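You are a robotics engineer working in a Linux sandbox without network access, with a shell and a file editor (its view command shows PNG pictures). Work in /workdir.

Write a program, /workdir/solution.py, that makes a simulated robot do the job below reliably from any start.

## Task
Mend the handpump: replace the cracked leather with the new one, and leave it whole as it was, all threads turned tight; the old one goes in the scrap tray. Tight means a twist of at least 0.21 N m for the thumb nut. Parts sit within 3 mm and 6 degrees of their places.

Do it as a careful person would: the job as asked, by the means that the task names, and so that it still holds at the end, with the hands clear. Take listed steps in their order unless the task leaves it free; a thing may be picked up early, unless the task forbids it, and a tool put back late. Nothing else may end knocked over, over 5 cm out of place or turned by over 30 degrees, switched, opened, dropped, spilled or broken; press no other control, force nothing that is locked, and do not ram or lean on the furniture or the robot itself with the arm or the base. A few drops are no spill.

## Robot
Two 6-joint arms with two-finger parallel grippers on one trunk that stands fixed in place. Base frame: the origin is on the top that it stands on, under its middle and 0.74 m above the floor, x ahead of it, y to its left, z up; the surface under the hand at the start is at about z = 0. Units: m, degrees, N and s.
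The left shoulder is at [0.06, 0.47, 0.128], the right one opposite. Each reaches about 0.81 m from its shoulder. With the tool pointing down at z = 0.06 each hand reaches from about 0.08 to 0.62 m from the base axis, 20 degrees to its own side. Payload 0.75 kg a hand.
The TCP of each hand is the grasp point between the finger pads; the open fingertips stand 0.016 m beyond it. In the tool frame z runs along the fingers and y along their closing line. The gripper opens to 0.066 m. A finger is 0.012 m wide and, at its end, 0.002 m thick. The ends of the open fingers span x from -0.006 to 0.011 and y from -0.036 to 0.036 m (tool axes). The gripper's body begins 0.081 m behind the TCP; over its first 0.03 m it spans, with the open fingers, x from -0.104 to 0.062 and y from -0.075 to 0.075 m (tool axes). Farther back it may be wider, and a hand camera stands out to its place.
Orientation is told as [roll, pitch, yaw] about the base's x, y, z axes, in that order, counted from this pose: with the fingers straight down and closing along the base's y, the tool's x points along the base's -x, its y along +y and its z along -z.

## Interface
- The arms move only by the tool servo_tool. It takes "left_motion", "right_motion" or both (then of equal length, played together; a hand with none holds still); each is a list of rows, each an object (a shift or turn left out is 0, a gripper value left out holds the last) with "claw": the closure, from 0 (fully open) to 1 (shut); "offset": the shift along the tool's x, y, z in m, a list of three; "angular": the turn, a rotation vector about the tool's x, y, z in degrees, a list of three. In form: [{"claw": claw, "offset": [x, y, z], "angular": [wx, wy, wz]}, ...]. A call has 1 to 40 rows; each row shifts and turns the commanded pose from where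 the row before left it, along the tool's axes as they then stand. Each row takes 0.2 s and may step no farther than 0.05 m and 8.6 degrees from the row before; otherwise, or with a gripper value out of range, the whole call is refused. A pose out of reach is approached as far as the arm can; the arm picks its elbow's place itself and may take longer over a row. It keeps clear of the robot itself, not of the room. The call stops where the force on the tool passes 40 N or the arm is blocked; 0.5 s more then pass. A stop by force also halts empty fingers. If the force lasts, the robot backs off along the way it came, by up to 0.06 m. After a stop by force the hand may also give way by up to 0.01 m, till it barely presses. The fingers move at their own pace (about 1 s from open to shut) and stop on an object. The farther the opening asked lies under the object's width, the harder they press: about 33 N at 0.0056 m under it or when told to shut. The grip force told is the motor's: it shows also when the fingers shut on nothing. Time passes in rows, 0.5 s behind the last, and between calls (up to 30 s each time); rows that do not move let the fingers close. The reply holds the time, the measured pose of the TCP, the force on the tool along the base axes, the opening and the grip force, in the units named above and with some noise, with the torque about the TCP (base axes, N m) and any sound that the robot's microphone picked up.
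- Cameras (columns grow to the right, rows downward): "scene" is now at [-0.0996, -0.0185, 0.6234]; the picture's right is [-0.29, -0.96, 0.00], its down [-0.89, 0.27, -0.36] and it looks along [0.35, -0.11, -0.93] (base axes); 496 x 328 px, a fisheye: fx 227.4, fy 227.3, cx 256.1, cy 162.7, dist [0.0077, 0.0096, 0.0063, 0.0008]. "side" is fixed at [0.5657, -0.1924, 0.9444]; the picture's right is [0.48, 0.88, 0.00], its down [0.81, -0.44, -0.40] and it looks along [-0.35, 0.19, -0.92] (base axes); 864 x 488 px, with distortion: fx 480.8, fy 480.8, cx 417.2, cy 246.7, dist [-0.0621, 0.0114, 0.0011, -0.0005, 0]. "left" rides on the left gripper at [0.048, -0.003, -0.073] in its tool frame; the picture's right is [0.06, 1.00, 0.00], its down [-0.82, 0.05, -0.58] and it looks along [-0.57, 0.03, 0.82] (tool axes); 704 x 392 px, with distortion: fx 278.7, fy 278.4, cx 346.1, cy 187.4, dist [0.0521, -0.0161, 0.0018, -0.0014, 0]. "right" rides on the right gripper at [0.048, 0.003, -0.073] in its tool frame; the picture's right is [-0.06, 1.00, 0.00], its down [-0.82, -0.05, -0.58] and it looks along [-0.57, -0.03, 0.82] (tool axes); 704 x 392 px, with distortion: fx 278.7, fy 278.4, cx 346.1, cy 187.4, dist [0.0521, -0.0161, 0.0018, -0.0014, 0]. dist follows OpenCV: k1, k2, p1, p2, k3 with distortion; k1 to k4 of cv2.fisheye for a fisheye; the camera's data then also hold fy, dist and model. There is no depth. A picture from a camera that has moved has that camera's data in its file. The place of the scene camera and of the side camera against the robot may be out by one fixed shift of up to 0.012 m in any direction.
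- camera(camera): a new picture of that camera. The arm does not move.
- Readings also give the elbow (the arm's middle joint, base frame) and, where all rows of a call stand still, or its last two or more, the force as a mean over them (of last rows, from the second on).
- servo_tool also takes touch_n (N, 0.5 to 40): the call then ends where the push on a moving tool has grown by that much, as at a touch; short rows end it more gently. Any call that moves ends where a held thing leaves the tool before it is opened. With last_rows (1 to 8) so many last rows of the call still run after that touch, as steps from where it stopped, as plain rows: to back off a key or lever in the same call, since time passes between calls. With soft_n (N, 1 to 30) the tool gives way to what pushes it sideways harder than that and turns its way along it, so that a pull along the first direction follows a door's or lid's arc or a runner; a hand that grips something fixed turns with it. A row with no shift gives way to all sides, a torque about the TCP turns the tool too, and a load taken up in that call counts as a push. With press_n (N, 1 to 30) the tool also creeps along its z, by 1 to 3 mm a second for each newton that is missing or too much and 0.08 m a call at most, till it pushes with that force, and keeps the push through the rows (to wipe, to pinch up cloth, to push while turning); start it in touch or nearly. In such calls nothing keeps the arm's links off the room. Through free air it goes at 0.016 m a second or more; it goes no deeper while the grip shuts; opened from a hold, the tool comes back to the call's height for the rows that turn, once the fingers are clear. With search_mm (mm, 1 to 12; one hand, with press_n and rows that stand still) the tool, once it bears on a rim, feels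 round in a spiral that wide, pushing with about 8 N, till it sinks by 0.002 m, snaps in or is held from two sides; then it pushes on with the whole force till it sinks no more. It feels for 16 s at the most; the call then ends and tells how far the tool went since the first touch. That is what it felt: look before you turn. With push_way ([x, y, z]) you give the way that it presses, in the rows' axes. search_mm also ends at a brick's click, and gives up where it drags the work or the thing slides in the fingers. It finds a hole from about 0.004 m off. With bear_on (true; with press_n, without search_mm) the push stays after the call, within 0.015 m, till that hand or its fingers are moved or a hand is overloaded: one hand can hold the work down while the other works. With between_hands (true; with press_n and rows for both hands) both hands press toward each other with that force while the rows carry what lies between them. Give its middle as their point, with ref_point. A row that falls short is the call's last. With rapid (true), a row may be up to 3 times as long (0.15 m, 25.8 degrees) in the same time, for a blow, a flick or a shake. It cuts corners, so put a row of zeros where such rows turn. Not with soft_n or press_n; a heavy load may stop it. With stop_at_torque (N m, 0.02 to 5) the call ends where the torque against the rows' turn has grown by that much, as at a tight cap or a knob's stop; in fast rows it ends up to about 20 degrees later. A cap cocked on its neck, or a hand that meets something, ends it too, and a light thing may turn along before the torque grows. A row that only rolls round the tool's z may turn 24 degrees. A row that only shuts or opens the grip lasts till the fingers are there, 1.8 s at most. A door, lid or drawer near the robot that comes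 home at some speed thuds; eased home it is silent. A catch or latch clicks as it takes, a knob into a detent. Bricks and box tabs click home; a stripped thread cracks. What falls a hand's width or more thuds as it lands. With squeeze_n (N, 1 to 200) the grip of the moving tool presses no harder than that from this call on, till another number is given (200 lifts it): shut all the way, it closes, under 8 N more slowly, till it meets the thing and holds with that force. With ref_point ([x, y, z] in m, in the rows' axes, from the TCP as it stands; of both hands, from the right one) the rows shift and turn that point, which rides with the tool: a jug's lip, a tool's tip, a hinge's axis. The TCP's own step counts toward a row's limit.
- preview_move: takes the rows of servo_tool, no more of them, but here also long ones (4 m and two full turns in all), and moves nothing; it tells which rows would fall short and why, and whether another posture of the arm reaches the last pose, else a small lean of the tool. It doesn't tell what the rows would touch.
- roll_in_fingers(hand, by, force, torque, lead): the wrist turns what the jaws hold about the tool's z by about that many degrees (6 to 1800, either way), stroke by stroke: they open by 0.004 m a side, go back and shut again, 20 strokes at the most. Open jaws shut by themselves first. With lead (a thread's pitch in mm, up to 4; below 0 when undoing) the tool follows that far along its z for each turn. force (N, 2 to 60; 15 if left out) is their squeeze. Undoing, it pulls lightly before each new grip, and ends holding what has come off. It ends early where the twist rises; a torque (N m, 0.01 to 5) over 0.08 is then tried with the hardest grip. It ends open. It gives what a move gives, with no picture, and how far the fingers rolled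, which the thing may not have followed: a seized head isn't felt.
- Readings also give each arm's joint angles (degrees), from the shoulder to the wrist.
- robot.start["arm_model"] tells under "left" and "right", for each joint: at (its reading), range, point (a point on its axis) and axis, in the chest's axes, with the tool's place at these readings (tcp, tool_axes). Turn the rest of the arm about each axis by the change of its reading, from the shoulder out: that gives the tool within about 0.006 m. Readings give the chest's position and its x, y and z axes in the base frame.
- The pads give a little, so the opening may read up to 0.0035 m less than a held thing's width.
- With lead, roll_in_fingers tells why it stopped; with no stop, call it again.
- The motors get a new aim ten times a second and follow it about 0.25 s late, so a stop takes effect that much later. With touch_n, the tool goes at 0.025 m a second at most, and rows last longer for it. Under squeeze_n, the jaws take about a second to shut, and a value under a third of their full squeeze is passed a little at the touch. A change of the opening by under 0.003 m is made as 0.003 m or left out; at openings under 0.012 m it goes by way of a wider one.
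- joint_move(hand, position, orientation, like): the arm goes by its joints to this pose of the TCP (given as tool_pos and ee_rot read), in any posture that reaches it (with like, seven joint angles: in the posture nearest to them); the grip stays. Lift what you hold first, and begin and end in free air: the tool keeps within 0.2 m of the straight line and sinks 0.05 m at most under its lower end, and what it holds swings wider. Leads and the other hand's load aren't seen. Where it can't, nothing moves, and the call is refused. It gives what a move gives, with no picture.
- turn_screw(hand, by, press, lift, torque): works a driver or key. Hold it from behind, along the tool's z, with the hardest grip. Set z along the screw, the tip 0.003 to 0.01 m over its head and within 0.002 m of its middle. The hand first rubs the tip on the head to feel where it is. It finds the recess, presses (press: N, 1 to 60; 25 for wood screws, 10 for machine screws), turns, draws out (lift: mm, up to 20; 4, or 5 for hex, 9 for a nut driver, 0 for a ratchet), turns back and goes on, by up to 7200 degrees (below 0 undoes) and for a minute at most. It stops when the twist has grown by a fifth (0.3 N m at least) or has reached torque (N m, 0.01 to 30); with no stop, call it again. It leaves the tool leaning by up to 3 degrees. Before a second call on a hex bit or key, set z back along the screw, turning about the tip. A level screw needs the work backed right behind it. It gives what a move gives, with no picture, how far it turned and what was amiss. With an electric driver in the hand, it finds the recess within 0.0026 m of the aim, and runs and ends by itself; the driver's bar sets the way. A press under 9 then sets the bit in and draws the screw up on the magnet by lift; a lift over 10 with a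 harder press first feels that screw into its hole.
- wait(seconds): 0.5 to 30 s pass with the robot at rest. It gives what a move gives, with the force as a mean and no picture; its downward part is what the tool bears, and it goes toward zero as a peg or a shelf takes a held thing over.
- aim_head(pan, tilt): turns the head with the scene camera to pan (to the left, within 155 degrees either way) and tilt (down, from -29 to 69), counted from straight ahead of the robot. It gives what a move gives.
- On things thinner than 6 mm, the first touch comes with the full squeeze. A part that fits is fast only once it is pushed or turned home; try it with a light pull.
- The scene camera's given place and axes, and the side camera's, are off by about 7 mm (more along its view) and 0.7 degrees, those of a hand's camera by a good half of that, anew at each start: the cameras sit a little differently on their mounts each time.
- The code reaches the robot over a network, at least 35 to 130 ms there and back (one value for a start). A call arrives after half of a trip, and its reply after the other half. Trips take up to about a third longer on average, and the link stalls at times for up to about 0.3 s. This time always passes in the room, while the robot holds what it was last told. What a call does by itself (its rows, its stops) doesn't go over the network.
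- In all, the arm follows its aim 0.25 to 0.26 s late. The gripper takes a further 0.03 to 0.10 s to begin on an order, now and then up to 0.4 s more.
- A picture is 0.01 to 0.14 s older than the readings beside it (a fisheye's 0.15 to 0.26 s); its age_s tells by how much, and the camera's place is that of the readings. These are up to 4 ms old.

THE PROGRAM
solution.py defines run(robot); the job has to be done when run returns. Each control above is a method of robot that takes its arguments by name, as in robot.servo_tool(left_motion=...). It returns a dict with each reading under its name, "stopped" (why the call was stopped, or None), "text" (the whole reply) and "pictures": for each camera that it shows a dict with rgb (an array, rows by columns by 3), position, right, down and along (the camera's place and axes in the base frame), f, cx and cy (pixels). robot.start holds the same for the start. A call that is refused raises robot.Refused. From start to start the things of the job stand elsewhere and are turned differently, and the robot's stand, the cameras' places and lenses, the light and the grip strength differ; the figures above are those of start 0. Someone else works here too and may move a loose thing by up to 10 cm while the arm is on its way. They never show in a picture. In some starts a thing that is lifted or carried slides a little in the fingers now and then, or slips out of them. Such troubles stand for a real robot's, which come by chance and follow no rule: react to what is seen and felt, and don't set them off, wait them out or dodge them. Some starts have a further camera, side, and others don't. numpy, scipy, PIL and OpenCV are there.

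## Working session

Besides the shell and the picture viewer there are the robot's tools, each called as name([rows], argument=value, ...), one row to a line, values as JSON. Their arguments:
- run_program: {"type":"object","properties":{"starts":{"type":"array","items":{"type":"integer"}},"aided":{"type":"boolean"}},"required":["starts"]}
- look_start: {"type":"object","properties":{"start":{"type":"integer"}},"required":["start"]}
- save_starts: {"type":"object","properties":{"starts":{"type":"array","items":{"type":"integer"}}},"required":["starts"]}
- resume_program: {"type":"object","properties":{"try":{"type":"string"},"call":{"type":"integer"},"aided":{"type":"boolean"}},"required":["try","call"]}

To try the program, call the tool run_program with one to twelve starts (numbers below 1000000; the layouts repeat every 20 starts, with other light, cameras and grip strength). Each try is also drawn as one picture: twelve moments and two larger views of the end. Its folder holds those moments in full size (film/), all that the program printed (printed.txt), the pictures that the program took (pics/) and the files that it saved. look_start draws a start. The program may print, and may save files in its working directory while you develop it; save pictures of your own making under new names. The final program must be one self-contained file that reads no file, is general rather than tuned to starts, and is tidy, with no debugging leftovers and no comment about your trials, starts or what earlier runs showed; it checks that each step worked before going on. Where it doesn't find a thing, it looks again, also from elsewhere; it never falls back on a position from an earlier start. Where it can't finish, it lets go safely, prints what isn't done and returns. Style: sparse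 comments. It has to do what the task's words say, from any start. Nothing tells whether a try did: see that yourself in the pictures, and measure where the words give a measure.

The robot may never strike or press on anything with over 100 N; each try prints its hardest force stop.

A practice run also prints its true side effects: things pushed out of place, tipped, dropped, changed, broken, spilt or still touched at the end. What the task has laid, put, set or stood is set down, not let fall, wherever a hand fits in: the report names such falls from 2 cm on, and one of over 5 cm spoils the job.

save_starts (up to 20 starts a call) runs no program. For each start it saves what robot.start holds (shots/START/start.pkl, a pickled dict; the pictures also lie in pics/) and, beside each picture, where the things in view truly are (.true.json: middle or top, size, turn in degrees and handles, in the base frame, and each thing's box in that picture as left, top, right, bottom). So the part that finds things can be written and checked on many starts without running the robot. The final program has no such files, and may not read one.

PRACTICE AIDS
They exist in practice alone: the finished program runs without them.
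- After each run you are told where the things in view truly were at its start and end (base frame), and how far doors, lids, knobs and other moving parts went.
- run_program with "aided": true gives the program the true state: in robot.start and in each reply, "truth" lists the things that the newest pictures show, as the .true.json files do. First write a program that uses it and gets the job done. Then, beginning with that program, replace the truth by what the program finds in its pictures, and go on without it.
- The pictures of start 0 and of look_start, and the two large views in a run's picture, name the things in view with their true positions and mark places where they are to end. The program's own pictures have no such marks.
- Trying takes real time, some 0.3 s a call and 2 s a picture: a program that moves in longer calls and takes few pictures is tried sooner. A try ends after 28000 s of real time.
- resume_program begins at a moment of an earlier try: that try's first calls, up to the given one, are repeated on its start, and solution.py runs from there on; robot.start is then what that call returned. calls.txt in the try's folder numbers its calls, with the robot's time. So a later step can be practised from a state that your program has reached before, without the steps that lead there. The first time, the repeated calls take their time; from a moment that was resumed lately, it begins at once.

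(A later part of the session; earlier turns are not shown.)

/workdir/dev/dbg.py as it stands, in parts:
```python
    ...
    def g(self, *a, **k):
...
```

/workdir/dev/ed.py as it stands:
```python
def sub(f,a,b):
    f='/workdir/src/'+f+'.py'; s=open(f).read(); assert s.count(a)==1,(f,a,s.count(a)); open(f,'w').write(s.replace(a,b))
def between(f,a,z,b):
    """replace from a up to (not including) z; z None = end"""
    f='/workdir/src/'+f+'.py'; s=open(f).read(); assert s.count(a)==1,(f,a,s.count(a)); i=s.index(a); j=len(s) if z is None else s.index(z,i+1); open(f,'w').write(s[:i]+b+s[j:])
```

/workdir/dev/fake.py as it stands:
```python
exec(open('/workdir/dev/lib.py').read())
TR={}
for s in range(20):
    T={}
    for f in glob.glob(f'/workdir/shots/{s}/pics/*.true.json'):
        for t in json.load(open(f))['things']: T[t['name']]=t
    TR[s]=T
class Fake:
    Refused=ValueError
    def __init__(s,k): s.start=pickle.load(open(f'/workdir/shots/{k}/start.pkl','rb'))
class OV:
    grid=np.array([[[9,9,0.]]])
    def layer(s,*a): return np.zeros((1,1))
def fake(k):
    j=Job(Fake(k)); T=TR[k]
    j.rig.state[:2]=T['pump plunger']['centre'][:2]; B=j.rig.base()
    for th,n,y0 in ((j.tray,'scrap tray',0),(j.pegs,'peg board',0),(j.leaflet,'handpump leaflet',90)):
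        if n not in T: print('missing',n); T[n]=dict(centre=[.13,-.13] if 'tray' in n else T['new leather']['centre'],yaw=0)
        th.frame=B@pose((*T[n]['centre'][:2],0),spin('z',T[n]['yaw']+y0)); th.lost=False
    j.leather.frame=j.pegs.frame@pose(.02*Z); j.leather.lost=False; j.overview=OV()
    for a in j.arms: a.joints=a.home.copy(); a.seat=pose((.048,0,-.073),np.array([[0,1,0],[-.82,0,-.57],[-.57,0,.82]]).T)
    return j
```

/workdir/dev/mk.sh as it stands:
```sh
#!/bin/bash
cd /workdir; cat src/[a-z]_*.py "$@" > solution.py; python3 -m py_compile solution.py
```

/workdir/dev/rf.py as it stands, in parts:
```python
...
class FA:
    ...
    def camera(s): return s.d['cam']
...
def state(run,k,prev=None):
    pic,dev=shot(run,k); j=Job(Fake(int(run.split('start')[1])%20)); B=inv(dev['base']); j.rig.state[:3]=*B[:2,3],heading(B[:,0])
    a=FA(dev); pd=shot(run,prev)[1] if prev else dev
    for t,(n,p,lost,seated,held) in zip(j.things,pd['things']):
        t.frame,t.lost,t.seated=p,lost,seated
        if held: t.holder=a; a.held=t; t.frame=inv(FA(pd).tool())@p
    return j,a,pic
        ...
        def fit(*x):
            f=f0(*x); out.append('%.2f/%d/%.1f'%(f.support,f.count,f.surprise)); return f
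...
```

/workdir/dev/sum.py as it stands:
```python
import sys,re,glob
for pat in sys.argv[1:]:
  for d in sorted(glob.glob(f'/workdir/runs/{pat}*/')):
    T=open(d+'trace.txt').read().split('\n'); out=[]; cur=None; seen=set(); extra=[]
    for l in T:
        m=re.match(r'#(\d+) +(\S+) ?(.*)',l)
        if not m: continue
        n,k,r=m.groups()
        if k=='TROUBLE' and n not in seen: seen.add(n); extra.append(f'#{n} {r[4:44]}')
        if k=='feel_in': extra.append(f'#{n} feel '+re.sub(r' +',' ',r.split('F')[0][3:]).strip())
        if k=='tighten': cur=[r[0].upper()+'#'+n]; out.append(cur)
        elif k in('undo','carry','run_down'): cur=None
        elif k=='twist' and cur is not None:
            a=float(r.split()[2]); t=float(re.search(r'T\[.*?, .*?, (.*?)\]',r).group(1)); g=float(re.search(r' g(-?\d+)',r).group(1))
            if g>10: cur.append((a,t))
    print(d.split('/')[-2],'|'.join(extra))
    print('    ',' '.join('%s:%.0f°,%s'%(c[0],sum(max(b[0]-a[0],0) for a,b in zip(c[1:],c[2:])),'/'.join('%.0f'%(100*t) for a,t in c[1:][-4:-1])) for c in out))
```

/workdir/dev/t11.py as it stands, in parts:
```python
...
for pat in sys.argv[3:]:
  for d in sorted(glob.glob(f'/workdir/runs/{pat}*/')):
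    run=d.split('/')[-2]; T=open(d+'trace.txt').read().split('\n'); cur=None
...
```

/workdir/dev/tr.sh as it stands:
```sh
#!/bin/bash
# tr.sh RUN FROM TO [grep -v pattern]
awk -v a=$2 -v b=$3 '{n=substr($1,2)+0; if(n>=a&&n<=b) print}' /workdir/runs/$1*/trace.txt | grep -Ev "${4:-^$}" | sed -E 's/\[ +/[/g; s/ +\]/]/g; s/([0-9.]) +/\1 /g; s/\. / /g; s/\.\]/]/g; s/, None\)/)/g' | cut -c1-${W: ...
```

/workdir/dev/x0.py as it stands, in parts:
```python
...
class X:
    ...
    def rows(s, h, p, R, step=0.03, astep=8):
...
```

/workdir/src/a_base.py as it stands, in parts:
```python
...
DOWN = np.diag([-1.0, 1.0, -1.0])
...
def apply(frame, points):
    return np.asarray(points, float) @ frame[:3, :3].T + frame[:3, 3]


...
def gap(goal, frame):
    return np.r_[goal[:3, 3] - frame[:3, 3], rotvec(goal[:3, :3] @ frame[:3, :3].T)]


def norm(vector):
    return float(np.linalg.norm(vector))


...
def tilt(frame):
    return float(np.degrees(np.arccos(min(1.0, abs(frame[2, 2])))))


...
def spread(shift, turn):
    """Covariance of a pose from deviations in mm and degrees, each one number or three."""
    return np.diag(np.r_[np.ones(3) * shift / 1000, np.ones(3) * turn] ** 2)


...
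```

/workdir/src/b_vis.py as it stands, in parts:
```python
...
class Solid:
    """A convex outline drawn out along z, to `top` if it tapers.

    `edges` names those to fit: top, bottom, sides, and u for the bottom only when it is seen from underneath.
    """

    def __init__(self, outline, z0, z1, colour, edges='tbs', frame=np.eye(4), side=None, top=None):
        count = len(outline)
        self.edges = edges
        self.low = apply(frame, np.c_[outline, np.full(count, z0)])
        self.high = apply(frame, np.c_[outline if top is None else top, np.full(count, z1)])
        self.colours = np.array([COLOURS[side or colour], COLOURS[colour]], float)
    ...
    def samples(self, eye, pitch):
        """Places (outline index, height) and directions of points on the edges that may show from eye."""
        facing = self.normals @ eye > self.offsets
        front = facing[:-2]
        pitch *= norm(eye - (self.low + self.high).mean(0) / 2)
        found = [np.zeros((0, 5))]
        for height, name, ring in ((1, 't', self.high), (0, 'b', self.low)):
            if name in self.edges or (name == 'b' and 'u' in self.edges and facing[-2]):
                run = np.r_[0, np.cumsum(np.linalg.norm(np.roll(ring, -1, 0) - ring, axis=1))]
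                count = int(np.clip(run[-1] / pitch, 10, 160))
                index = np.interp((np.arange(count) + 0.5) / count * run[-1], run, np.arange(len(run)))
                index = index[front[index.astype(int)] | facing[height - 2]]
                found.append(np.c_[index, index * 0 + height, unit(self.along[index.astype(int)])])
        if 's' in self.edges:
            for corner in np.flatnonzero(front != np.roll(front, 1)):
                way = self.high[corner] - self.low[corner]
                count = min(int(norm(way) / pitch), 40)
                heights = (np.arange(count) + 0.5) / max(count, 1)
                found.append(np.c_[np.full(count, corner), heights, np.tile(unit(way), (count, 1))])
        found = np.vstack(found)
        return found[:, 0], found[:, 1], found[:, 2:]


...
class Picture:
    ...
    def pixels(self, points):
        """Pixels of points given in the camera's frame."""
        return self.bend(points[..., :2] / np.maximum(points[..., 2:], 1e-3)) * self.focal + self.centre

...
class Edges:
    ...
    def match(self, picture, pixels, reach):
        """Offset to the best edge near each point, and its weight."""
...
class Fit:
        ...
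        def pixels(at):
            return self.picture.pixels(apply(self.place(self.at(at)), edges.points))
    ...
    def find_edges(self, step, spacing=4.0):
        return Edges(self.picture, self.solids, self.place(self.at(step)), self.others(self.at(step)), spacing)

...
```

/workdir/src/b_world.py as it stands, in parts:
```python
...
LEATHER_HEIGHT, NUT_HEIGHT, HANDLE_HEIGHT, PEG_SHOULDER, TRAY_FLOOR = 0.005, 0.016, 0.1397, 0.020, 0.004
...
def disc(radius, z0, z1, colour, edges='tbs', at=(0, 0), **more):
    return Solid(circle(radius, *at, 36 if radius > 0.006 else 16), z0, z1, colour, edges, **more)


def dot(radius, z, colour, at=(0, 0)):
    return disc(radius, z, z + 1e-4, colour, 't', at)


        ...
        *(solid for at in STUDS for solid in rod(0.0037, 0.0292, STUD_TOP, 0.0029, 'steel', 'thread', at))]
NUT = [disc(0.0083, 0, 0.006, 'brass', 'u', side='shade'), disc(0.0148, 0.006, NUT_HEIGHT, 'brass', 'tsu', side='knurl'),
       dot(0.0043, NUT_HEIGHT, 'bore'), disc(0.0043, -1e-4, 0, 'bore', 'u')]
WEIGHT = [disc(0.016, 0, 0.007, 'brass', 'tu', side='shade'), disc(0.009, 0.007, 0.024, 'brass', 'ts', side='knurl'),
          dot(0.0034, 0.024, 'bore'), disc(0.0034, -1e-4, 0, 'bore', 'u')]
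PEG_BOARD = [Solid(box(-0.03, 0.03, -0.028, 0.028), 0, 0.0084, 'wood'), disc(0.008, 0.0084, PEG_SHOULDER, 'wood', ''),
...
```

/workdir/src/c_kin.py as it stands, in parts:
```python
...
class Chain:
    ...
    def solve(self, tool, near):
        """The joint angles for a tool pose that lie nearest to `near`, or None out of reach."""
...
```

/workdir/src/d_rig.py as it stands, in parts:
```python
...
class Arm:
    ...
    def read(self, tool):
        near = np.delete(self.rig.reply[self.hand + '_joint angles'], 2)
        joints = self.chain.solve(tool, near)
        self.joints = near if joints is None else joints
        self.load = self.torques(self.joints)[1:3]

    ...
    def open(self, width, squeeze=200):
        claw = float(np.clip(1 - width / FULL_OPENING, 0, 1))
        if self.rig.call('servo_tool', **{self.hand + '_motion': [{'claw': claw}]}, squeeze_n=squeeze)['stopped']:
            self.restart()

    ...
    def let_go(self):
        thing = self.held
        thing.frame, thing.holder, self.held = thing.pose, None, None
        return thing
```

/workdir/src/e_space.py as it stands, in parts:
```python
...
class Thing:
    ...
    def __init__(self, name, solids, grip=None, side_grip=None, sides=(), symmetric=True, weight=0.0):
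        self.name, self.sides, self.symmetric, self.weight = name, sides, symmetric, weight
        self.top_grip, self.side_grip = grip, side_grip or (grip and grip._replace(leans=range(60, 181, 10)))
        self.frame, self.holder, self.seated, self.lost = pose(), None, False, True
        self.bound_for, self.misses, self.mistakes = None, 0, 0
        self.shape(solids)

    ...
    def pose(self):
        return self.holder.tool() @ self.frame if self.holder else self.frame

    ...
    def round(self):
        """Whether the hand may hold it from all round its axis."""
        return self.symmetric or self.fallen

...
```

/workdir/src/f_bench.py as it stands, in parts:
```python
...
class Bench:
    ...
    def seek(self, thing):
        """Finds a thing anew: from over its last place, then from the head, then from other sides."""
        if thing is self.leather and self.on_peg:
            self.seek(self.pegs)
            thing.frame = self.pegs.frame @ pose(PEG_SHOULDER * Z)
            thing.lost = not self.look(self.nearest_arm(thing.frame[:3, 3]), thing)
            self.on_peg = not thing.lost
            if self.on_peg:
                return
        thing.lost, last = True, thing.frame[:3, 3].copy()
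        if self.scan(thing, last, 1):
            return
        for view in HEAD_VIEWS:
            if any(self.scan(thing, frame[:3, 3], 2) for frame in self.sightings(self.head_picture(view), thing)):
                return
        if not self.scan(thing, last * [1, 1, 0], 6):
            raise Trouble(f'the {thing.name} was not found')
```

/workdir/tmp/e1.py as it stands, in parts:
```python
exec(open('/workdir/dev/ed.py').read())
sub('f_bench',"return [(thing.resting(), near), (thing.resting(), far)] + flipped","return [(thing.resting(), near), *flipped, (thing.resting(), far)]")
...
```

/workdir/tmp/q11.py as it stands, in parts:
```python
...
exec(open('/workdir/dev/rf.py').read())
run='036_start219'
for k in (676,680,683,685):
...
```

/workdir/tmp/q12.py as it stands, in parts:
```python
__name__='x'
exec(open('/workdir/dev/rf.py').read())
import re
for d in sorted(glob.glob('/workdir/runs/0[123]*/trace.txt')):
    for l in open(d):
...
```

View /workdir/tmp/a.png

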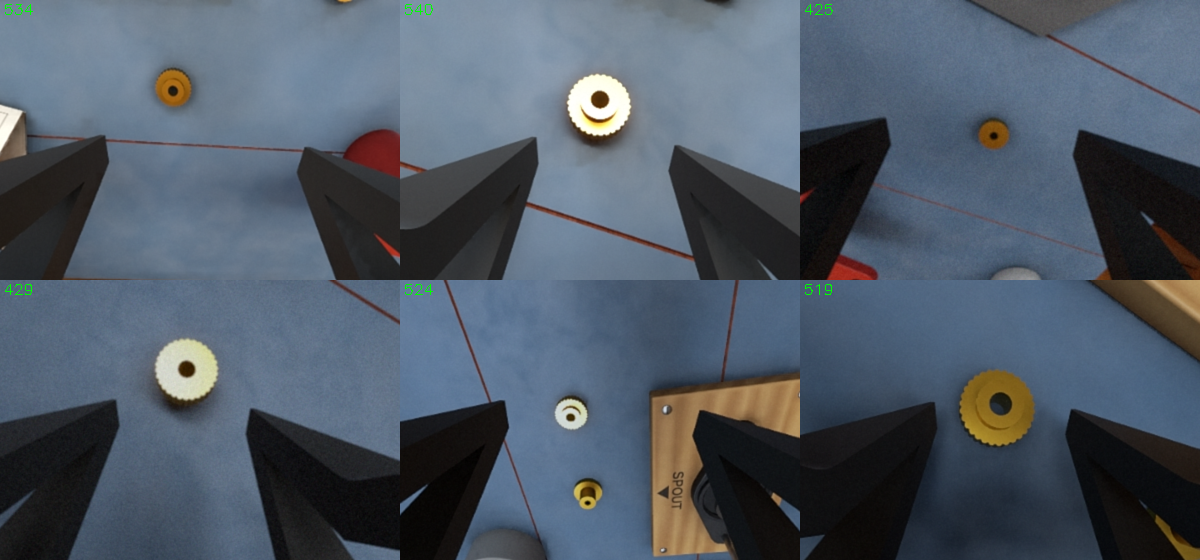

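```bash
cd /workdir && cat > tmp/e2.py <<'E'
exec(open('/workdir/dev/ed.py').read())
sub('b_vis',"`edges` names those to fit: top, bottom, sides, and u for the bottom only when it is seen from underneath.","`edges` names those to fit: top, bottom and sides; a capital counts an end only while it faces the eye.")
sub('b_vis',"if name in self.edges or (name == 'b' and 'u' in self.edges and facing[-2]):","if name in self.edges or (name.upper() in self.edges and facing[height - 2]):")
sub('b_world',"""NUT = [disc(0.0083, 0, 0.006, 'brass', 'u', side='shade'), disc(0.0148, 0.006, NUT_HEIGHT, 'brass', 'tsu', side='knurl'),
       dot(0.0043, NUT_HEIGHT, 'bore'), disc(0.0043, -1e-4, 0, 'bore', 'u')]
WEIGHT = [disc(0.016, 0, 0.007, 'brass', 'tu', side='shade'), disc(0.009, 0.007, 0.024, 'brass', 'ts', side='knurl'),
          dot(0.0034, 0.024, 'bore'), disc(0.0034, -1e-4, 0, 'bore', 'u')]""",
"""NUT = [disc(0.0083, 0, 0.006, 'brass', 'B', side='shade'), disc(0.0148, 0.006, NUT_HEIGHT, 'brass', 'TBs', side='knurl'),
       dot(0.0043, NUT_HEIGHT, 'bore'), disc(0.0043, -1e-4, 0, 'bore', 'B')]
WEIGHT = [disc(0.016, 0, 0.007, 'brass', 'TB', side='shade'), disc(0.009, 0.007, 0.024, 'brass', 'Ts', side='knurl'),
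          dot(0.0034, 0.024, 'bore'), disc(0.0034, -1e-4, 0, 'bore', 'B')]""")
E
cp -r src src_bak7; python3 tmp/e2.py
cat > dev/t12.py <<'E'
# t12.py PART N RUNS...: true stance against the wrong one, on pictures of loose nuts with truth
__name__='x'
import re
exec(open('/workdir/dev/rf.py').read())
part,N=int(sys.argv[1]),int(sys.argv[2]); cases=[]
for pat in sys.argv[3:]:
  for d in sorted(glob.glob(f'/workdir/runs/{pat}*/')):
    run=d.split('/')[-2]; L=log(run); c0=[x for r in L[:60] for x in r[2].get('truth',[]) if 'plunger' in x['name']]
    ks={(int(m.group(1)),m.group(2)) for l in open(d+'trace.txt') for m in [re.match(r'#(\d+) +fit (\w+ thumb nut) s0.[4-9]',l)] if m}
    for k,name in sorted(ks):
        dev=L[k-1][2].get('dev')
        if not dev: continue
        n,p,lost,seated,held=[t for t in dev['things'] if t[0]==name][0]
        if lost or seated or held or tilt(p)>6 or p[2,3]>.03: continue
        tr=[x.get('tilt') or 0 for x in L[k-1][2].get('truth',[]) if 'nut' in x['name'] and norm(np.subtract(x['centre'],c0[0]['centre'])[:2]-p[:2,3])<.02] if c0 else []
        if run=='038_start162' and k==540 or run=='036_start219' and 680<=k<=685: tr=[180]
        if tr and tr[0] in (0,180): cases.append((run,k,name,tr[0]))
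up=[c for c in cases if not c[3]]; cases=[c for c in cases if c[3]]+up[::max(1,len(up)//70)]
R=[]
for run,k,name,ti in cases[part::N]:
    j,a,pic=state(run,k); t=[t for t in j.things if t.name==name][0]; p=t.frame[:3,3]; cov=spread((3,3,2),(.7,.7,2))
    F=[j.fit(pic,a.camera(),a,t,f,cov) for f in (pose((*p[:2],0)),pose((*p[:2],NUT_HEIGHT),DOWN))]; o=[]
    for f in F:
        e=f.find_edges(np.linalg.solve(f.root,gap(f.frame,f.start))); off,w=e.match(pic,pic.pixels(apply(f.place(f.frame),e.points)),2); g=w*np.exp(-.5*(off/.7)**2); b=e.rows[:,0]>=2
        o+=[f.merit,f.count,g[b].mean() if b.any() else 0]
    R.append((run,k,ti,norm(a.camera()[:3,3]-p),*o))
pickle.dump(R,open('/workdir/tmp/t12_%d.pkl'%part,'wb'))
E
cat > tmp/q14.py <<'E'
import pickle,numpy as np
R=sum((pickle.load(open('/workdir/tmp/t12_%d.pkl'%p,'rb')) for p in (0,1)),[])
for ti in (0,180):
    S=[r for r in R if r[2]==ti]; A=np.array([r[3:] for r in S]); t,w=(A[:,1:4],A[:,4:7]) if ti==0 else (A[:,4:7],A[:,1:4])
    print('true',ti,len(S),'merit true',np.percentile(t[:,0],[0,10,50]).round(2),'wrong',np.percentile(w[:,0],[50,90,100]).round(2),'margin',np.percentile(t[:,0]-w[:,0],[0,5,10,50]).round(2),'bore margin',np.percentile(t[:,2]-w[:,2],[0,5,10,50]).round(2))
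    for i in np.argsort(t[:,0]-w[:,0])[:5]: print('  ',S[i][0],S[i][1],'d%.2f'%A[i,0],t[i].round(2),w[i].round(2))
E
(python3 dev/t12.py 0 2 037 038 036_start219 & python3 dev/t12.py 1 2 037 038 036_start219; wait); python3 tmp/q14.py
```

```text
true 0 121 merit true [0.63 0.77 0.87] wrong [0.35 0.48 0.6 ] margin [0.27 0.37 0.41 0.5 ] bore margin [-0.1  -0.05 -0.03  0.76]
   037_start150 441 d0.10 [ 0.76 79.    0.93] [ 0.49 58.    0.07]
   037_start151 440 d0.10 [ 0.8  84.    0.97] [ 0.51 69.    0.46]
   038_start162 455 d0.10 [ 0.9  92.    0.87] [6.e-01 7.e+01 3.e-02]
   038_start173 408 d0.09 [ 0.65 68.    0.93] [ 0.32 49.    0.  ]
   038_start173 164 d0.12 [ 0.75 69.    0.95] [ 0.41 49.    0.1 ]
true 180 19 merit true [0.62 0.68 0.75] wrong [0.39 0.46 0.64] margin [0.04 0.2  0.24 0.37] bore margin [-0.02 -0.02 -0.02  0.04]
   038_start162 540 d0.15 [ 0.68 54.    0.83] [ 0.64 43.    0.11]
   036_start219 685 d0.10 [ 0.62 75.    0.83] [4.0e-01 4.9e+01 2.0e-02]
   038_start164 490 d0.10 [ 0.75 73.    0.97] [ 0.5  50.    0.15]
   038_start172 596 d0.09 [ 0.74 79.    0.95] [ 0.45 49.    0.16]
   038_start160 577 d0.09 [ 0.74 78.    0.93] [ 0.44 47.    0.13]
```

```bash
cd /workdir && cat > tmp/e3.py <<'E'
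exec(open('/workdir/dev/ed.py').read())
sub('d_rig',"""        thing.frame, thing.holder, self.held = thing.pose, None, None
""","""        thing.frame, thing.holder, self.held = thing.pose, None, None
        thing.left_at = thing.frame
""")
sub('e_space',"self.bound_for, self.misses, self.mistakes = None, 0, 0","self.left_at, self.bound_for, self.misses, self.mistakes = None, None, 0, 0")
sub('f_bench',"""        thing.lost, last = True, thing.frame[:3, 3].copy()
""","""        if thing.left_at is not None:
            thing.frame = thing.left_at
        thing.lost, last = True, thing.frame[:3, 3].copy()
""")
E
python3 tmp/e3.py; dev/mk.sh dev/dbg.py
```

```text
(no output)
```

run_program(starts=[227,228,229,230,231,232,233,234,235,237,240,241])

```text
start 227: the program ran to its end; ended at 2229 s after 1302 calls; force stops 0; side effects: none; picture: runs/039_start227/film.png
truly, at the start (base frame, m): new leather middle [0.197, -0.085, 0.023], turned -51.0 degrees; pump barrel middle [0.254, 0.1, 0.09], turned -90.0 degrees; thumb nut middle [0.275, 0.164, 0.15], turned -90.0 degrees; thumb nut middle [0.275, 0.036, 0.15], turned -90.0 degrees; lift pump scrap top [0.26, -0.241, 0.004], turned -69.0 degrees; pump plunger middle [0.275, 0.1, 0.117], slid to -0.0 (shut 0.0, open 0.04); peg board middle [0.197, -0.085, 0.012], turned -51.0 degrees; handpump leaflet middle [0.515, -0.185, 0.133], turned -105.0 degrees; scrap tray middle [0.26, -0.241, 0.013], turned -69.0 degrees
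truly, at the end (base frame, m): new leather middle [0.274, 0.1, 0.045], turned -37.0 degrees; pump barrel middle [0.254, 0.101, 0.09], turned -90.0 degrees; thumb nut middle [0.275, 0.164, 0.15], turned 77.0 degrees; thumb nut middle [0.275, 0.036, 0.15], turned 169.0 degrees; cracked leather middle [0.261, -0.237, 0.007], turned 111.0 degrees; lift pump scrap top [0.259, -0.236, 0.004], turned -69.0 degrees; scrap tray middle [0.259, -0.236, 0.013], turned -69.0 degrees; pump plunger middle [0.275, 0.101, 0.117], slid to -0.0 (shut 0.0, open 0.04); handpump leaflet middle [0.515, -0.185, 0.133], turned -105.0 degrees
truly, parts that move: pump plunger slides from 0 (shut) to 40 (open) mm: -0 at the start, -0 to 2.3 on the way, -0 at the end
Trying again: the barrel slipped out of the fingers
Trying again: no hand can bring the barrel there
Trying again: no hand can bring the barrel there
Trying again: the barrel slipped out of the fingers
The pump is mended.
calls 1302 pictures 185 cpu 322

start 228: the program ran to its end; ended at 2075 s after 1241 calls; force stops 0; side effects: none; picture: runs/039_start228/film.png
truly, at the start (base frame, m): new leather middle [0.285, -0.072, 0.023], turned -115.0 degrees; pump barrel middle [0.254, 0.1, 0.09], turned -90.0 degrees; thumb nut middle [0.275, 0.164, 0.15], turned -90.0 degrees; thumb nut middle [0.275, 0.036, 0.15], turned -90.0 degrees; lift pump scrap top [0.302, -0.259, 0.004], turned -87.0 degrees; pump plunger middle [0.275, 0.1, 0.117], slid to -0.0 (shut 0.0, open 0.04); handpump leaflet middle [0.501, -0.259, 0.133], turned -86.0 degrees; scrap tray middle [0.302, -0.259, 0.013], turned -87.0 degrees; peg board middle [0.285, -0.072, 0.012], turned -115.0 degrees
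truly, at the end (base frame, m): new leather middle [0.275, 0.1, 0.045], turned -165.0 degrees; pump barrel middle [0.254, 0.099, 0.09], turned -90.0 degrees; thumb nut middle [0.275, 0.164, 0.15], turned 53.0 degrees; thumb nut middle [0.275, 0.036, 0.15], turned 7.0 degrees; cracked leather middle [0.301, -0.262, 0.007], turned -150.0 degrees; lift pump scrap top [0.302, -0.262, 0.004], turned -87.0 degrees; scrap tray middle [0.302, -0.262, 0.013], turned -87.0 degrees; pump plunger middle [0.275, 0.099, 0.117], slid to -0.0 (shut 0.0, open 0.04); handpump leaflet middle [0.501, -0.259, 0.133], turned -86.0 degrees
truly, parts that move: pump plunger slides from 0 (shut) to 40 (open) mm: -0 at the start, -0 to 1.6 on the way, -0 at the end
Trying again: the weight slipped out of the fingers
Trying again: the left thumb nut slipped out of the fingers
Trying again: the left thumb nut is not seen where it should be
The pump is mended.
calls 1241 pictures 163 cpu 222

start 229: the program ran to its end; ended at 1952 s after 1160 calls; force stops 0; side effects: none; picture: runs/039_start229/film.png
truly, at the start (base frame, m): new leather middle [0.246, -0.068, 0.023], turned -68.0 degrees; pump barrel middle [0.154, 0.1, 0.09], turned -90.0 degrees; thumb nut middle [0.175, 0.164, 0.15], turned -90.0 degrees; thumb nut middle [0.175, 0.036, 0.15], turned -90.0 degrees; lift pump scrap top [0.214, -0.237, 0.004], turned -125.0 degrees; pump plunger middle [0.175, 0.1, 0.117], slid to -0.0 (shut 0.0, open 0.04); handpump leaflet middle [0.409, -0.058, 0.133], turned -92.0 degrees; scrap tray middle [0.214, -0.237, 0.013], turned -125.0 degrees; peg board middle [0.246, -0.068, 0.012], turned -68.0 degrees
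truly, at the end (base frame, m): new leather middle [0.175, 0.099, 0.045], turned 179.0 degrees; pump barrel middle [0.154, 0.101, 0.09], turned -90.0 degrees; thumb nut middle [0.175, 0.164, 0.15], turned 79.0 degrees; thumb nut middle [0.175, 0.036, 0.15], turned -76.0 degrees; cracked leather middle [0.214, -0.241, 0.007], turned 0.0 degrees; lift pump scrap top [0.211, -0.241, 0.004], turned -125.0 degrees; scrap tray middle [0.211, -0.241, 0.013], turned -125.0 degrees; pump plunger middle [0.176, 0.101, 0.117], slid to -0.0 (shut 0.0, open 0.04); enamel mug middle [0.469, 0.657, 0.043], turned 110.0 degrees
truly, parts that move: pump plunger slides from 0 (shut) to 40 (open) mm: -0 at the start, -0 to 1.6 on the way, -0 at the end
The pump is mended.
calls 1160 pictures 144 cpu 158

start 230: the program ran to its end; ended at 1931 s after 1165 calls; force stops 0; side effects: none; picture: runs/039_start230/film.png
truly, at the start (base frame, m): new leather middle [0.308, -0.123, 0.023], turned -61.0 degrees; pump barrel middle [0.304, 0.05, 0.09], turned -90.0 degrees; thumb nut middle [0.325, 0.114, 0.15], turned -90.0 degrees; thumb nut middle [0.325, -0.014, 0.15], turned -90.0 degrees; lift pump scrap top [0.368, -0.272, 0.004], turned -102.0 degrees; pump plunger middle [0.325, 0.05, 0.117], slid to -0.0 (shut 0.0, open 0.04); peg board middle [0.308, -0.123, 0.012], turned -61.0 degrees; scrap tray middle [0.368, -0.272, 0.013], turned -102.0 degrees; handpump leaflet middle [0.575, -0.299, 0.133], turned -96.0 degrees
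truly, at the end (base frame, m): new leather middle [0.325, 0.05, 0.045], turned 45.0 degrees; pump barrel middle [0.304, 0.049, 0.09], turned -90.0 degrees; thumb nut middle [0.325, 0.114, 0.15], turned 21.0 degrees; thumb nut middle [0.325, -0.014, 0.15], turned -54.0 degrees; cracked leather middle [0.368, -0.271, 0.007], turned -165.0 degrees; lift pump scrap top [0.368, -0.272, 0.004], turned -102.0 degrees; scrap tray middle [0.368, -0.272, 0.013], turned -102.0 degrees; pump plunger middle [0.325, 0.049, 0.117], slid to -0.0 (shut 0.0, open 0.04); handpump leaflet middle [0.575, -0.299, 0.133], turned -96.0 degrees; peg board middle [0.307, -0.124, 0.012], turned -61.0 degrees
truly, parts that move: pump plunger slides from 0 (shut) to 40 (open) mm: -0 at the start, -0 to 0.8 on the way, -0 at the end
Trying again: the barrel slipped out of the fingers
The pump is mended.
calls 1165 pictures 146 cpu 147

start 231: the program ran to its end; ended at 1676 s after 1030 calls; force stops 0; side effects: none; picture: runs/039_start231/film.png
truly, at the start (base frame, m): new leather middle [0.222, -0.113, 0.023], turned -100.0 degrees; pump barrel middle [0.204, 0.1, 0.09], turned -90.0 degrees; thumb nut middle [0.225, 0.164, 0.15], turned -90.0 degrees; thumb nut middle [0.225, 0.036, 0.15], turned -90.0 degrees; lift pump scrap top [0.138, -0.223, 0.004], turned -89.0 degrees; pump plunger middle [0.225, 0.1, 0.117], slid to -0.0 (shut 0.0, open 0.04); handpump leaflet middle [0.437, -0.222, 0.133], turned -73.0 degrees; peg board middle [0.222, -0.113, 0.012], turned -100.0 degrees; scrap tray middle [0.138, -0.223, 0.013], turned -89.0 degrees
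truly, at the end (base frame, m): new leather middle [0.225, 0.101, 0.045], turned 15.0 degrees; pump barrel middle [0.204, 0.1, 0.09], turned -90.0 degrees; thumb nut middle [0.225, 0.164, 0.15], turned -67.0 degrees; thumb nut middle [0.225, 0.036, 0.15], turned 168.0 degrees; cracked leather middle [0.135, -0.228, 0.007], turned 31.0 degrees; lift pump scrap top [0.138, -0.223, 0.004], turned -89.0 degrees; handpump leaflet middle [0.437, -0.222, 0.133], turned -73.0 degrees; pump plunger middle [0.226, 0.1, 0.117], slid to -0.0 (shut 0.0, open 0.04); scrap tray middle [0.138, -0.223, 0.013], turned -89.0 degrees; peg board middle [0.222, -0.113, 0.012], turned -100.0 degrees
truly, parts that move: pump plunger slides from 0 (shut) to 40 (open) mm: -0 at the start, -0 to 1 on the way, -0 at the end
The pump is mended.
calls 1030 pictures 144 cpu 157

start 232: the program ran to its end; ended at 1827 s after 1062 calls; force stops 0; side effects: none; picture: runs/039_start232/film.png
truly, at the start (base frame, m): new leather middle [0.303, -0.173, 0.023], turned -83.0 degrees; pump barrel middle [0.254, 0.0, 0.09], turned -90.0 degrees; thumb nut middle [0.275, 0.064, 0.15], turned -90.0 degrees; thumb nut middle [0.275, -0.064, 0.15], turned -90.0 degrees; lift pump scrap top [0.261, -0.32, 0.004], turned -113.0 degrees; pump plunger middle [0.275, 0.0, 0.117], slid to -0.0 (shut 0.0, open 0.04); handpump leaflet middle [0.507, -0.144, 0.133], turned -98.0 degrees; peg board middle [0.303, -0.173, 0.012], turned -83.0 degrees; scrap tray middle [0.261, -0.32, 0.013], turned -113.0 degrees; enamel mug middle [0.569, 0.557, 0.043], turned 110.0 degrees
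truly, at the end (base frame, m): new leather middle [0.275, 0.0, 0.045], turned -12.0 degrees; pump barrel middle [0.255, 0.0, 0.09], turned -90.0 degrees; thumb nut middle [0.275, 0.064, 0.15], turned 104.0 degrees; thumb nut middle [0.275, -0.064, 0.15], turned -94.0 degrees; cracked leather middle [0.259, -0.324, 0.007], turned 180.0 degrees; lift pump scrap top [0.259, -0.323, 0.004], turned -113.0 degrees; scrap tray middle [0.259, -0.323, 0.013], turned -113.0 degrees; peg board middle [0.303, -0.173, 0.012], turned -83.0 degrees
truly, parts that move: pump plunger slides from 0 (shut) to 40 (open) mm: -0 at the start, -0 to 1.6 on the way, -0 at the end
The pump is mended.
calls 1062 pictures 144 cpu 142

start 233: the program ran to its end; ended at 1847 s after 1136 calls; force stops 0; side effects: none; picture: runs/039_start233/film.png
truly, at the start (base frame, m): new leather middle [0.3, -0.222, 0.023], turned -108.0 degrees; pump barrel middle [0.304, 0.0, 0.09], turned -90.0 degrees; thumb nut middle [0.325, 0.064, 0.15], turned -90.0 degrees; thumb nut middle [0.325, -0.064, 0.15], turned -90.0 degrees; lift pump scrap top [0.327, -0.378, 0.004], turned -111.0 degrees; pump plunger middle [0.325, 0.0, 0.117], slid to -0.0 (shut 0.0, open 0.04); peg board middle [0.3, -0.222, 0.012], turned -108.0 degrees; handpump leaflet middle [0.526, -0.296, 0.133], turned -91.0 degrees; scrap tray middle [0.327, -0.378, 0.013], turned -111.0 degrees; enamel mug middle [0.619, 0.557, 0.043], turned 110.0 degrees
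truly, at the end (base frame, m): new leather middle [0.326, -0.001, 0.045], turned -120.0 degrees; pump barrel middle [0.303, 0.0, 0.09], turned -90.0 degrees; thumb nut middle [0.325, 0.064, 0.15], turned 94.0 degrees; thumb nut middle [0.325, -0.064, 0.15], turned 60.0 degrees; cracked leather middle [0.326, -0.381, 0.007], turned -165.0 degrees; lift pump scrap top [0.326, -0.382, 0.004], turned -111.0 degrees; scrap tray middle [0.326, -0.382, 0.013], turned -111.0 degrees; peg board middle [0.3, -0.222, 0.012], turned -108.0 degrees; handpump leaflet middle [0.526, -0.296, 0.133], turned -91.0 degrees
truly, parts that move: pump plunger slides from 0 (shut) to 40 (open) mm: -0 at the start, -0 to 1.5 on the way, -0 at the end
The pump is mended.
calls 1136 pictures 146 cpu 142

start 234: the program ran to its end; ended at 1637 s after 1035 calls; force stops 0; side effects: none; picture: runs/039_start234/film.png
truly, at the start (base frame, m): new leather middle [0.19, -0.1, 0.023], turned -60.0 degrees; pump barrel middle [0.204, 0.1, 0.09], turned -90.0 degrees; thumb nut middle [0.225, 0.164, 0.15], turned -90.0 degrees; thumb nut middle [0.225, 0.036, 0.15], turned -90.0 degrees; lift pump scrap top [0.248, -0.233, 0.004], turned -75.0 degrees; pump plunger middle [0.225, 0.1, 0.117], slid to -0.0 (shut 0.0, open 0.04); handpump leaflet middle [0.46, -0.076, 0.133], turned -97.0 degrees; peg board middle [0.19, -0.1, 0.012], turned -60.0 degrees; scrap tray middle [0.248, -0.233, 0.013], turned -75.0 degrees
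truly, at the end (base frame, m): new leather middle [0.226, 0.1, 0.045], turned -105.0 degrees; pump barrel middle [0.204, 0.101, 0.09], turned -90.0 degrees; thumb nut middle [0.225, 0.164, 0.15], turned -174.0 degrees; thumb nut middle [0.225, 0.036, 0.15], turned -67.0 degrees; cracked leather middle [0.246, -0.23, 0.007], turned -135.0 degrees; lift pump scrap top [0.247, -0.229, 0.004], turned -75.0 degrees; scrap tray middle [0.247, -0.229, 0.013], turned -75.0 degrees; pump plunger middle [0.226, 0.101, 0.117], slid to -0.0 (shut 0.0, open 0.04)
truly, parts that move: pump plunger slides from 0 (shut) to 40 (open) mm: -0 at the start, -0 to 1.5 on the way, -0 at the end
The pump is mended.
calls 1035 pictures 142 cpu 158

start 235: the program ran to its end; ended at 1838 s after 1120 calls; force stops 0; side effects: none; picture: runs/039_start235/film.png
truly, at the start (base frame, m): new leather middle [0.18, -0.075, 0.023], turned -110.0 degrees; pump barrel middle [0.154, 0.1, 0.09], turned -90.0 degrees; thumb nut middle [0.175, 0.164, 0.15], turned -90.0 degrees; thumb nut middle [0.175, 0.036, 0.15], turned -90.0 degrees; lift pump scrap top [0.172, -0.205, 0.004], turned -172.0 degrees; pump plunger middle [0.175, 0.1, 0.117], slid to -0.0 (shut 0.0, open 0.04); handpump leaflet middle [0.398, -0.129, 0.133], turned -77.0 degrees; peg board middle [0.18, -0.075, 0.012], turned -110.0 degrees; scrap tray middle [0.172, -0.205, 0.013], turned -172.0 degrees
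truly, at the end (base frame, m): new leather middle [0.175, 0.099, 0.045], turned 135.0 degrees; pump barrel middle [0.154, 0.101, 0.09], turned -90.0 degrees; thumb nut middle [0.175, 0.164, 0.15], turned 115.0 degrees; thumb nut middle [0.175, 0.036, 0.15], turned -151.0 degrees; cracked leather middle [0.168, -0.208, 0.007], turned 136.0 degrees; lift pump scrap top [0.168, -0.206, 0.004], turned -172.0 degrees; pump plunger middle [0.176, 0.101, 0.117], slid to -0.0 (shut 0.0, open 0.04); scrap tray middle [0.168, -0.206, 0.013], turned -172.0 degrees; handpump leaflet middle [0.398, -0.129, 0.133], turned -77.0 degrees; enamel mug middle [0.469, 0.657, 0.043], turned 110.0 degrees
truly, parts that move: pump plunger slides from 0 (shut) to 40 (open) mm: -0 at the start, -0 to 1.4 on the way, -0 at the end
The pump is mended.
calls 1120 pictures 146 cpu 176

start 237: the program ran to its end; ended at 1788 s after 1116 calls; force stops 0; side effects: none; picture: runs/039_start237/film.png
truly, at the start (base frame, m): new leather middle [0.21, -0.092, 0.023], turned -67.0 degrees; pump barrel middle [0.254, 0.1, 0.09], turned -90.0 degrees; thumb nut middle [0.275, 0.164, 0.15], turned -90.0 degrees; thumb nut middle [0.275, 0.036, 0.15], turned -90.0 degrees; lift pump scrap top [0.27, -0.22, 0.004], turned -103.0 degrees; pump plunger middle [0.275, 0.1, 0.117], slid to -0.0 (shut 0.0, open 0.04); peg board middle [0.21, -0.092, 0.012], turned -67.0 degrees; scrap tray middle [0.27, -0.22, 0.013], turned -103.0 degrees; handpump leaflet middle [0.458, -0.272, 0.133], turned -85.0 degrees
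truly, at the end (base frame, m): new leather middle [0.275, 0.1, 0.045], turned -119.0 degrees; pump barrel middle [0.254, 0.099, 0.09], turned -90.0 degrees; thumb nut middle [0.275, 0.164, 0.15], turned -55.0 degrees; thumb nut middle [0.275, 0.036, 0.15], turned -19.0 degrees; cracked leather middle [0.272, -0.216, 0.007], turned -163.0 degrees; lift pump scrap top [0.272, -0.215, 0.004], turned -103.0 degrees; handpump leaflet middle [0.458, -0.272, 0.133], turned -85.0 degrees; pump plunger middle [0.276, 0.099, 0.117], slid to -0.0 (shut 0.0, open 0.04); scrap tray middle [0.272, -0.215, 0.013], turned -103.0 degrees
truly, parts that move: pump plunger slides from 0 (shut) to 40 (open) mm: -0 at the start, -0 to 2 on the way, -0 at the end
Trying again: the cracked leather has turned in the fingers
The pump is mended.
calls 1116 pictures 145 cpu 157

start 240: the program ran to its end; ended at 2252 s after 1439 calls; force stops 1, the hardest at 56 N; side effects: none; picture: runs/039_start240/film.png
truly, at the start (base frame, m): new leather middle [0.441, -0.169, 0.023], turned -101.0 degrees; pump barrel middle [0.354, 0.05, 0.09], turned -90.0 degrees; thumb nut middle [0.375, 0.114, 0.15], turned -90.0 degrees; thumb nut middle [0.375, -0.014, 0.15], turned -90.0 degrees; lift pump scrap top [0.31, -0.283, 0.004], turned -85.0 degrees; pump plunger middle [0.375, 0.05, 0.117], slid to -0.0 (shut 0.0, open 0.04); peg board middle [0.441, -0.169, 0.012], turned -101.0 degrees; scrap tray middle [0.31, -0.283, 0.013], turned -85.0 degrees; handpump leaflet middle [0.622, -0.105, 0.133], turned -94.0 degrees
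truly, at the end (base frame, m): new leather middle [0.375, 0.049, 0.045], turned 15.0 degrees; pump barrel middle [0.354, 0.05, 0.09], turned -90.0 degrees; thumb nut middle [0.375, 0.114, 0.15], turned -23.0 degrees; thumb nut middle [0.375, -0.014, 0.15], turned 66.0 degrees; cracked leather middle [0.313, -0.277, 0.007], turned 15.0 degrees; lift pump scrap top [0.312, -0.278, 0.004], turned -84.0 degrees; scrap tray middle [0.312, -0.278, 0.013], turned -84.0 degrees; pump plunger middle [0.376, 0.05, 0.117], slid to -0.0 (shut 0.0, open 0.04)
truly, parts that move: pump plunger slides from 0 (shut) to 40 (open) mm: -0 at the start, -0 to 0.9 on the way, -0 at the end
Trying again: the fingers lost the right thumb nut
The pump is mended.
calls 1439 pictures 149 cpu 152

start 241: the program ran to its end; ended at 1852 s after 1134 calls; force stops 0; side effects: none; picture: runs/039_start241/film.png
truly, at the start (base frame, m): new leather middle [0.278, -0.088, 0.023], turned -93.0 degrees; pump barrel middle [0.254, 0.1, 0.09], turned -90.0 degrees; thumb nut middle [0.275, 0.164, 0.15], turned -90.0 degrees; thumb nut middle [0.275, 0.036, 0.15], turned -90.0 degrees; lift pump scrap top [0.145, -0.215, 0.004], turned -68.0 degrees; pump plunger middle [0.275, 0.1, 0.117], slid to -0.0 (shut 0.0, open 0.04); handpump leaflet middle [0.452, -0.259, 0.133], turned -97.0 degrees; peg board middle [0.278, -0.088, 0.012], turned -93.0 degrees; scrap tray middle [0.145, -0.215, 0.013], turned -68.0 degrees
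truly, at the end (base frame, m): new leather middle [0.275, 0.101, 0.045], turned 75.0 degrees; pump barrel middle [0.253, 0.1, 0.09], turned -90.0 degrees; thumb nut middle [0.275, 0.164, 0.15], turned 119.0 degrees; thumb nut middle [0.275, 0.036, 0.15], turned -157.0 degrees; cracked leather middle [0.145, -0.219, 0.007], turned -135.0 degrees; lift pump scrap top [0.147, -0.219, 0.004], turned -68.0 degrees; handpump leaflet middle [0.452, -0.259, 0.133], turned -97.0 degrees; pump plunger middle [0.274, 0.1, 0.117], slid to -0.0 (shut 0.0, open 0.04); scrap tray middle [0.147, -0.219, 0.013], turned -68.0 degrees
truly, parts that move: pump plunger slides from 0 (shut) to 40 (open) mm: -0 at the start, -0 to 1.3 on the way, -0 at the end
Trying again: the barrel does not go down into its place
Trying again: the left thumb nut is not seen where it should be
The pump is mended.
calls 1134 pictures 148 cpu 164
```

```bash
cd /workdir; python3 dev/sum.py 039 | cut -c1-200; grep -n "passed its limit" runs/039_start240/trace.txt | cut -c1-120
```

```text
039_start227 #582 barrel slipped out of the fingers|#599 and can bring the barrel there|#612 and can bring the barrel there|#706 barrel slipped out of the fingers
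     R#1127:197°,23/28/0 L#1189:210°,33/37/35 R#1242:13°,33/31/37 L#1270:18°,27/35/42
039_start228 #393 weight slipped out of the fingers|#691 left thumb nut slipped out of the finger|#700 left thumb nut is not seen where it shou
     R#1047:310°,22/29/-2 L#1125:134°,29/28/37 R#1172:25°,32/32/36 L#1210:15°,27/37/48
039_start229 
     R#944:497°,23/27/1 L#1040:188°,34/33/45 R#1097:35°,31/33/35 L#1133:7°,28/33/38
039_start230 #364 barrel slipped out of the fingers
     R#967:205°,27/26/-3 L#1025:168°,34/32/45 R#1086:41°,30/30/33 L#1130:20°,29/32/44
039_start231 #628 feel [ 1.4 -2.9 30.2]
     R#871:167°,24/28/-9 L#928:100°,30/32/37 R#966:27°,26/30/35 L#1004:3°,9/40/49
039_start232 
     R#884:174°,26/28/0 L#940:134°,32/32/39 R#985:33°,30/33/36 L#1026:16°,0/29/44
039_start233 
     R#944:363°,27/28/4 L#1022:265°,28/34/34 R#1084:6°,36/33/34 L#1111:2°,41/44
039_start234 
     R#861:164°,26/32/8 L#911:82°,28/31/35 R#955:57°,30/32/38 L#1012:1°,24/51
039_start235 
     R#858:301°,25/28/-1 L#935:289°,32/33/36 R#1014:20°,33/33/36 L#1049:28°,31/34/38 R#1083:20°,31/35/37
039_start237 #438 cracked leather has turned in the finger|#739 feel [ -0.4 64.1 148.5]|#855 feel [ 0.7 -63.7 148. ]
     R#934:223°,6/39/3 L#1000:181°,27/32/39 R#1053:42°,30/32/39 L#1092:2°,33/53
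039_start240 #372 fingers lost the right thumb nut
     R#1165:363°,26/27/-5 L#1276:279°,29/28/30 R#1361:5°,23/36/39 L#1397:6°,33/39/39
039_start241 #642 feel [ 2.5 -1.2 44.5]|#646 barrel does not go down into its place|#705 left thumb nut is not seen where it shou
     R#948:302°,24/28/-3 L#1023:125°,29/34/33 R#1067:32°,29/30/34 L#1108:7°,29/33/38
333:#370  !! servo_tool stopped in row 7 (right hand): the force on the tool passed its limit at 56 N (the readings are 
334:#370  twist -122 -> -4.3 aim -4.5 F[-9.5, -12.0, 4.5] T[0.01, -0.07, -0.01] w13.2 g32 stopped in row 7 (right hand):
```

```bash
cd /workdir && W=190 dev/tr.sh 039_start240 325 385 'learn|drive'; grep -o "stopped in row 7.*" runs/039_start240/trace.txt | head -1 | cut -c1-400
```

```text
#328 settle 4 [0.2 -0.6 -0 -0.4 0.2 -0.1]
#329 fit right thumb nut s0.59 n59 u0.3 d [0 0.1 0.5 0 -0 0] at [-0.8 -64.5 149] tilt 0.0 
#329 fit right thumb nut s0.62 n62 u0.5 d [-0.2 0.6 1 0.5 0 -0] at [-1 -64 149.6] tilt 0.5 
#329 settle 0 [-0 -0.1 1 -0.4 0.2 0]
#330 open 0 F[3.5, 3.6, 1.2] T[-0.21, 0.05, 0.0] w28.3 g33
#332 twist 92 -> 93.1 aim 92.0 F[-4.7, -6.8, -13.9] T[0.1, 0.07, -0.19] w28.3 g33 None
#333 open 0.046 F[0.2, 2.0, -0.7] T[0.05, 0.04, -0.01] w46.5 g0
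#333 settle 0 [0.2 1.3 -2 -0.3 0 0.1]
#334 twist 122 -> 121.6 aim 122.0 F[4.5, 6.2, 4.2] T[-0.08, 0.12, 0.03] w46.5 g0 None
#341 settle 7 [0.4 0.8 -1.6 -0.1 0.2 0.1]
#342 fit right thumb nut s0.58 n57 u0.5 d [-0.2 -0.3 0.4 0.1 -0 0] at [-1.2 -64.2 150] tilt 0.1 
#342 fit right thumb nut s0.59 n57 u0.3 d [-0.2 -0.2 0.4 0.5 -0.1 0.1] at [-1.2 -64.2 150] tilt 0.5 
#342 settle 0 [-0 0.6 -1.2 -0.1 0.2 0]
#343 open 0 F[-0.7, 0.3, 0.1] T[-0.01, -0.06, -0.01] w28.3 g33
#345 twist 92 -> 92.5 aim 92.0 F[3.5, 6.7, 2.1] T[-0.1, 0.15, -0.01] w28.3 g33 None
#346 twist -122 -> -120.9 aim -122.0 F[-0.8, -1.9, -1.9] T[0.0, 0.02, 0.0] w28.0 g33 None
#347 open 0.046 F[0.5, 3.1, 1.9] T[-0.17, 0.06, -0.04] w46.2 g0
#349 settle 2 [0.7 0.3 0 0.1 -0.1 0]
#350 twist 122 -> 121.8 aim 122.0 F[4.4, 6.3, 4.6] T[-0.13, 0.05, 0.0] w46.2 g0 None
#357 settle 7 [-0.3 0.1 1.9 0.2 0 0.2]
#358 fit right thumb nut s0.64 n64 u0.6 d [-0 -0.4 -0.6 0.2 -0 0] at [-1.2 -64.6 149.4] tilt 0.2 
#358 settle 0 [-0.1 -0.4 1.2 0.2 0 -0]
#359 open 0 F[6.1, 10.8, 7.6] T[-0.2, 0.18, 0.03] w28.3 g33
#360 open 0.046 F[6.1, 9.2, 2.7] T[-0.1, 0.16, -0.01] w46.2 g0
#366 settle 6 [0.4 -0.6 0.8 -0.2 -0.4 -0]
#367 open 0 F[-6.7, -10.1, -0.3] T[0.22, -0.08, 0.0] w28.3 g33
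#369 twist 92 -> 92.9 aim 92.0 F[-2.3, -1.9, 0.7] T[0.05, -0.08, -0.04] w28.3 g33 None
#370 !! servo_tool stopped in row 7 (right hand): the force on the tool passed its limit at 56 N (the readings are from after the stop); the commanded pose is now the measured one
#370 twist -122 -> -4.3 aim -4.5 F[-9.5, -12.0, 4.5] T[0.01, -0.07, -0.01] w13.2 g32 stopped in row 7 (right hand): the force on the tool passed its limit at 56 N (the readings are from afte
#372 open 0.066 F[3.7, 4.6, 2.7] T[-0.11, 0.04, -0.03] w66.1 g0
#372 TROUBLE the fingers lost the right thumb nut
#372 undo right thumb nut t=562
#373 open 0.046 F[-2.4, -2.9, -1.2] T[0.06, -0.09, -0.03] w45.9 g0
#375 fit right thumb nut s0.62 n47 u0.5 d [0.4 0.1 0.1 -0 0.1 -0] at [-0.8 -64.5 149.4] tilt 0.1 
#375 fit right thumb nut s0.63 n48 u0.3 d [0.5 0.2 -0.2 -0 0.2 0] at [-0.7 -64.3 149.2] tilt 0.2 
#379 settle 4 [0.1 -0.1 -0.4 -0.1 0.2 0.6]
#381 settle 2 [-0.4 -0 -0 -0 -0.3 0.2]
#382 open 0.046 F[6.4, 9.9, 3.5] T[-0.13, 0.14, 0.03] w45.9 g0
stopped in row 7 (right hand): the force on the tool passed its limit at 56 N (the readings are from after the stop); the commanded pose is now the measured one
```

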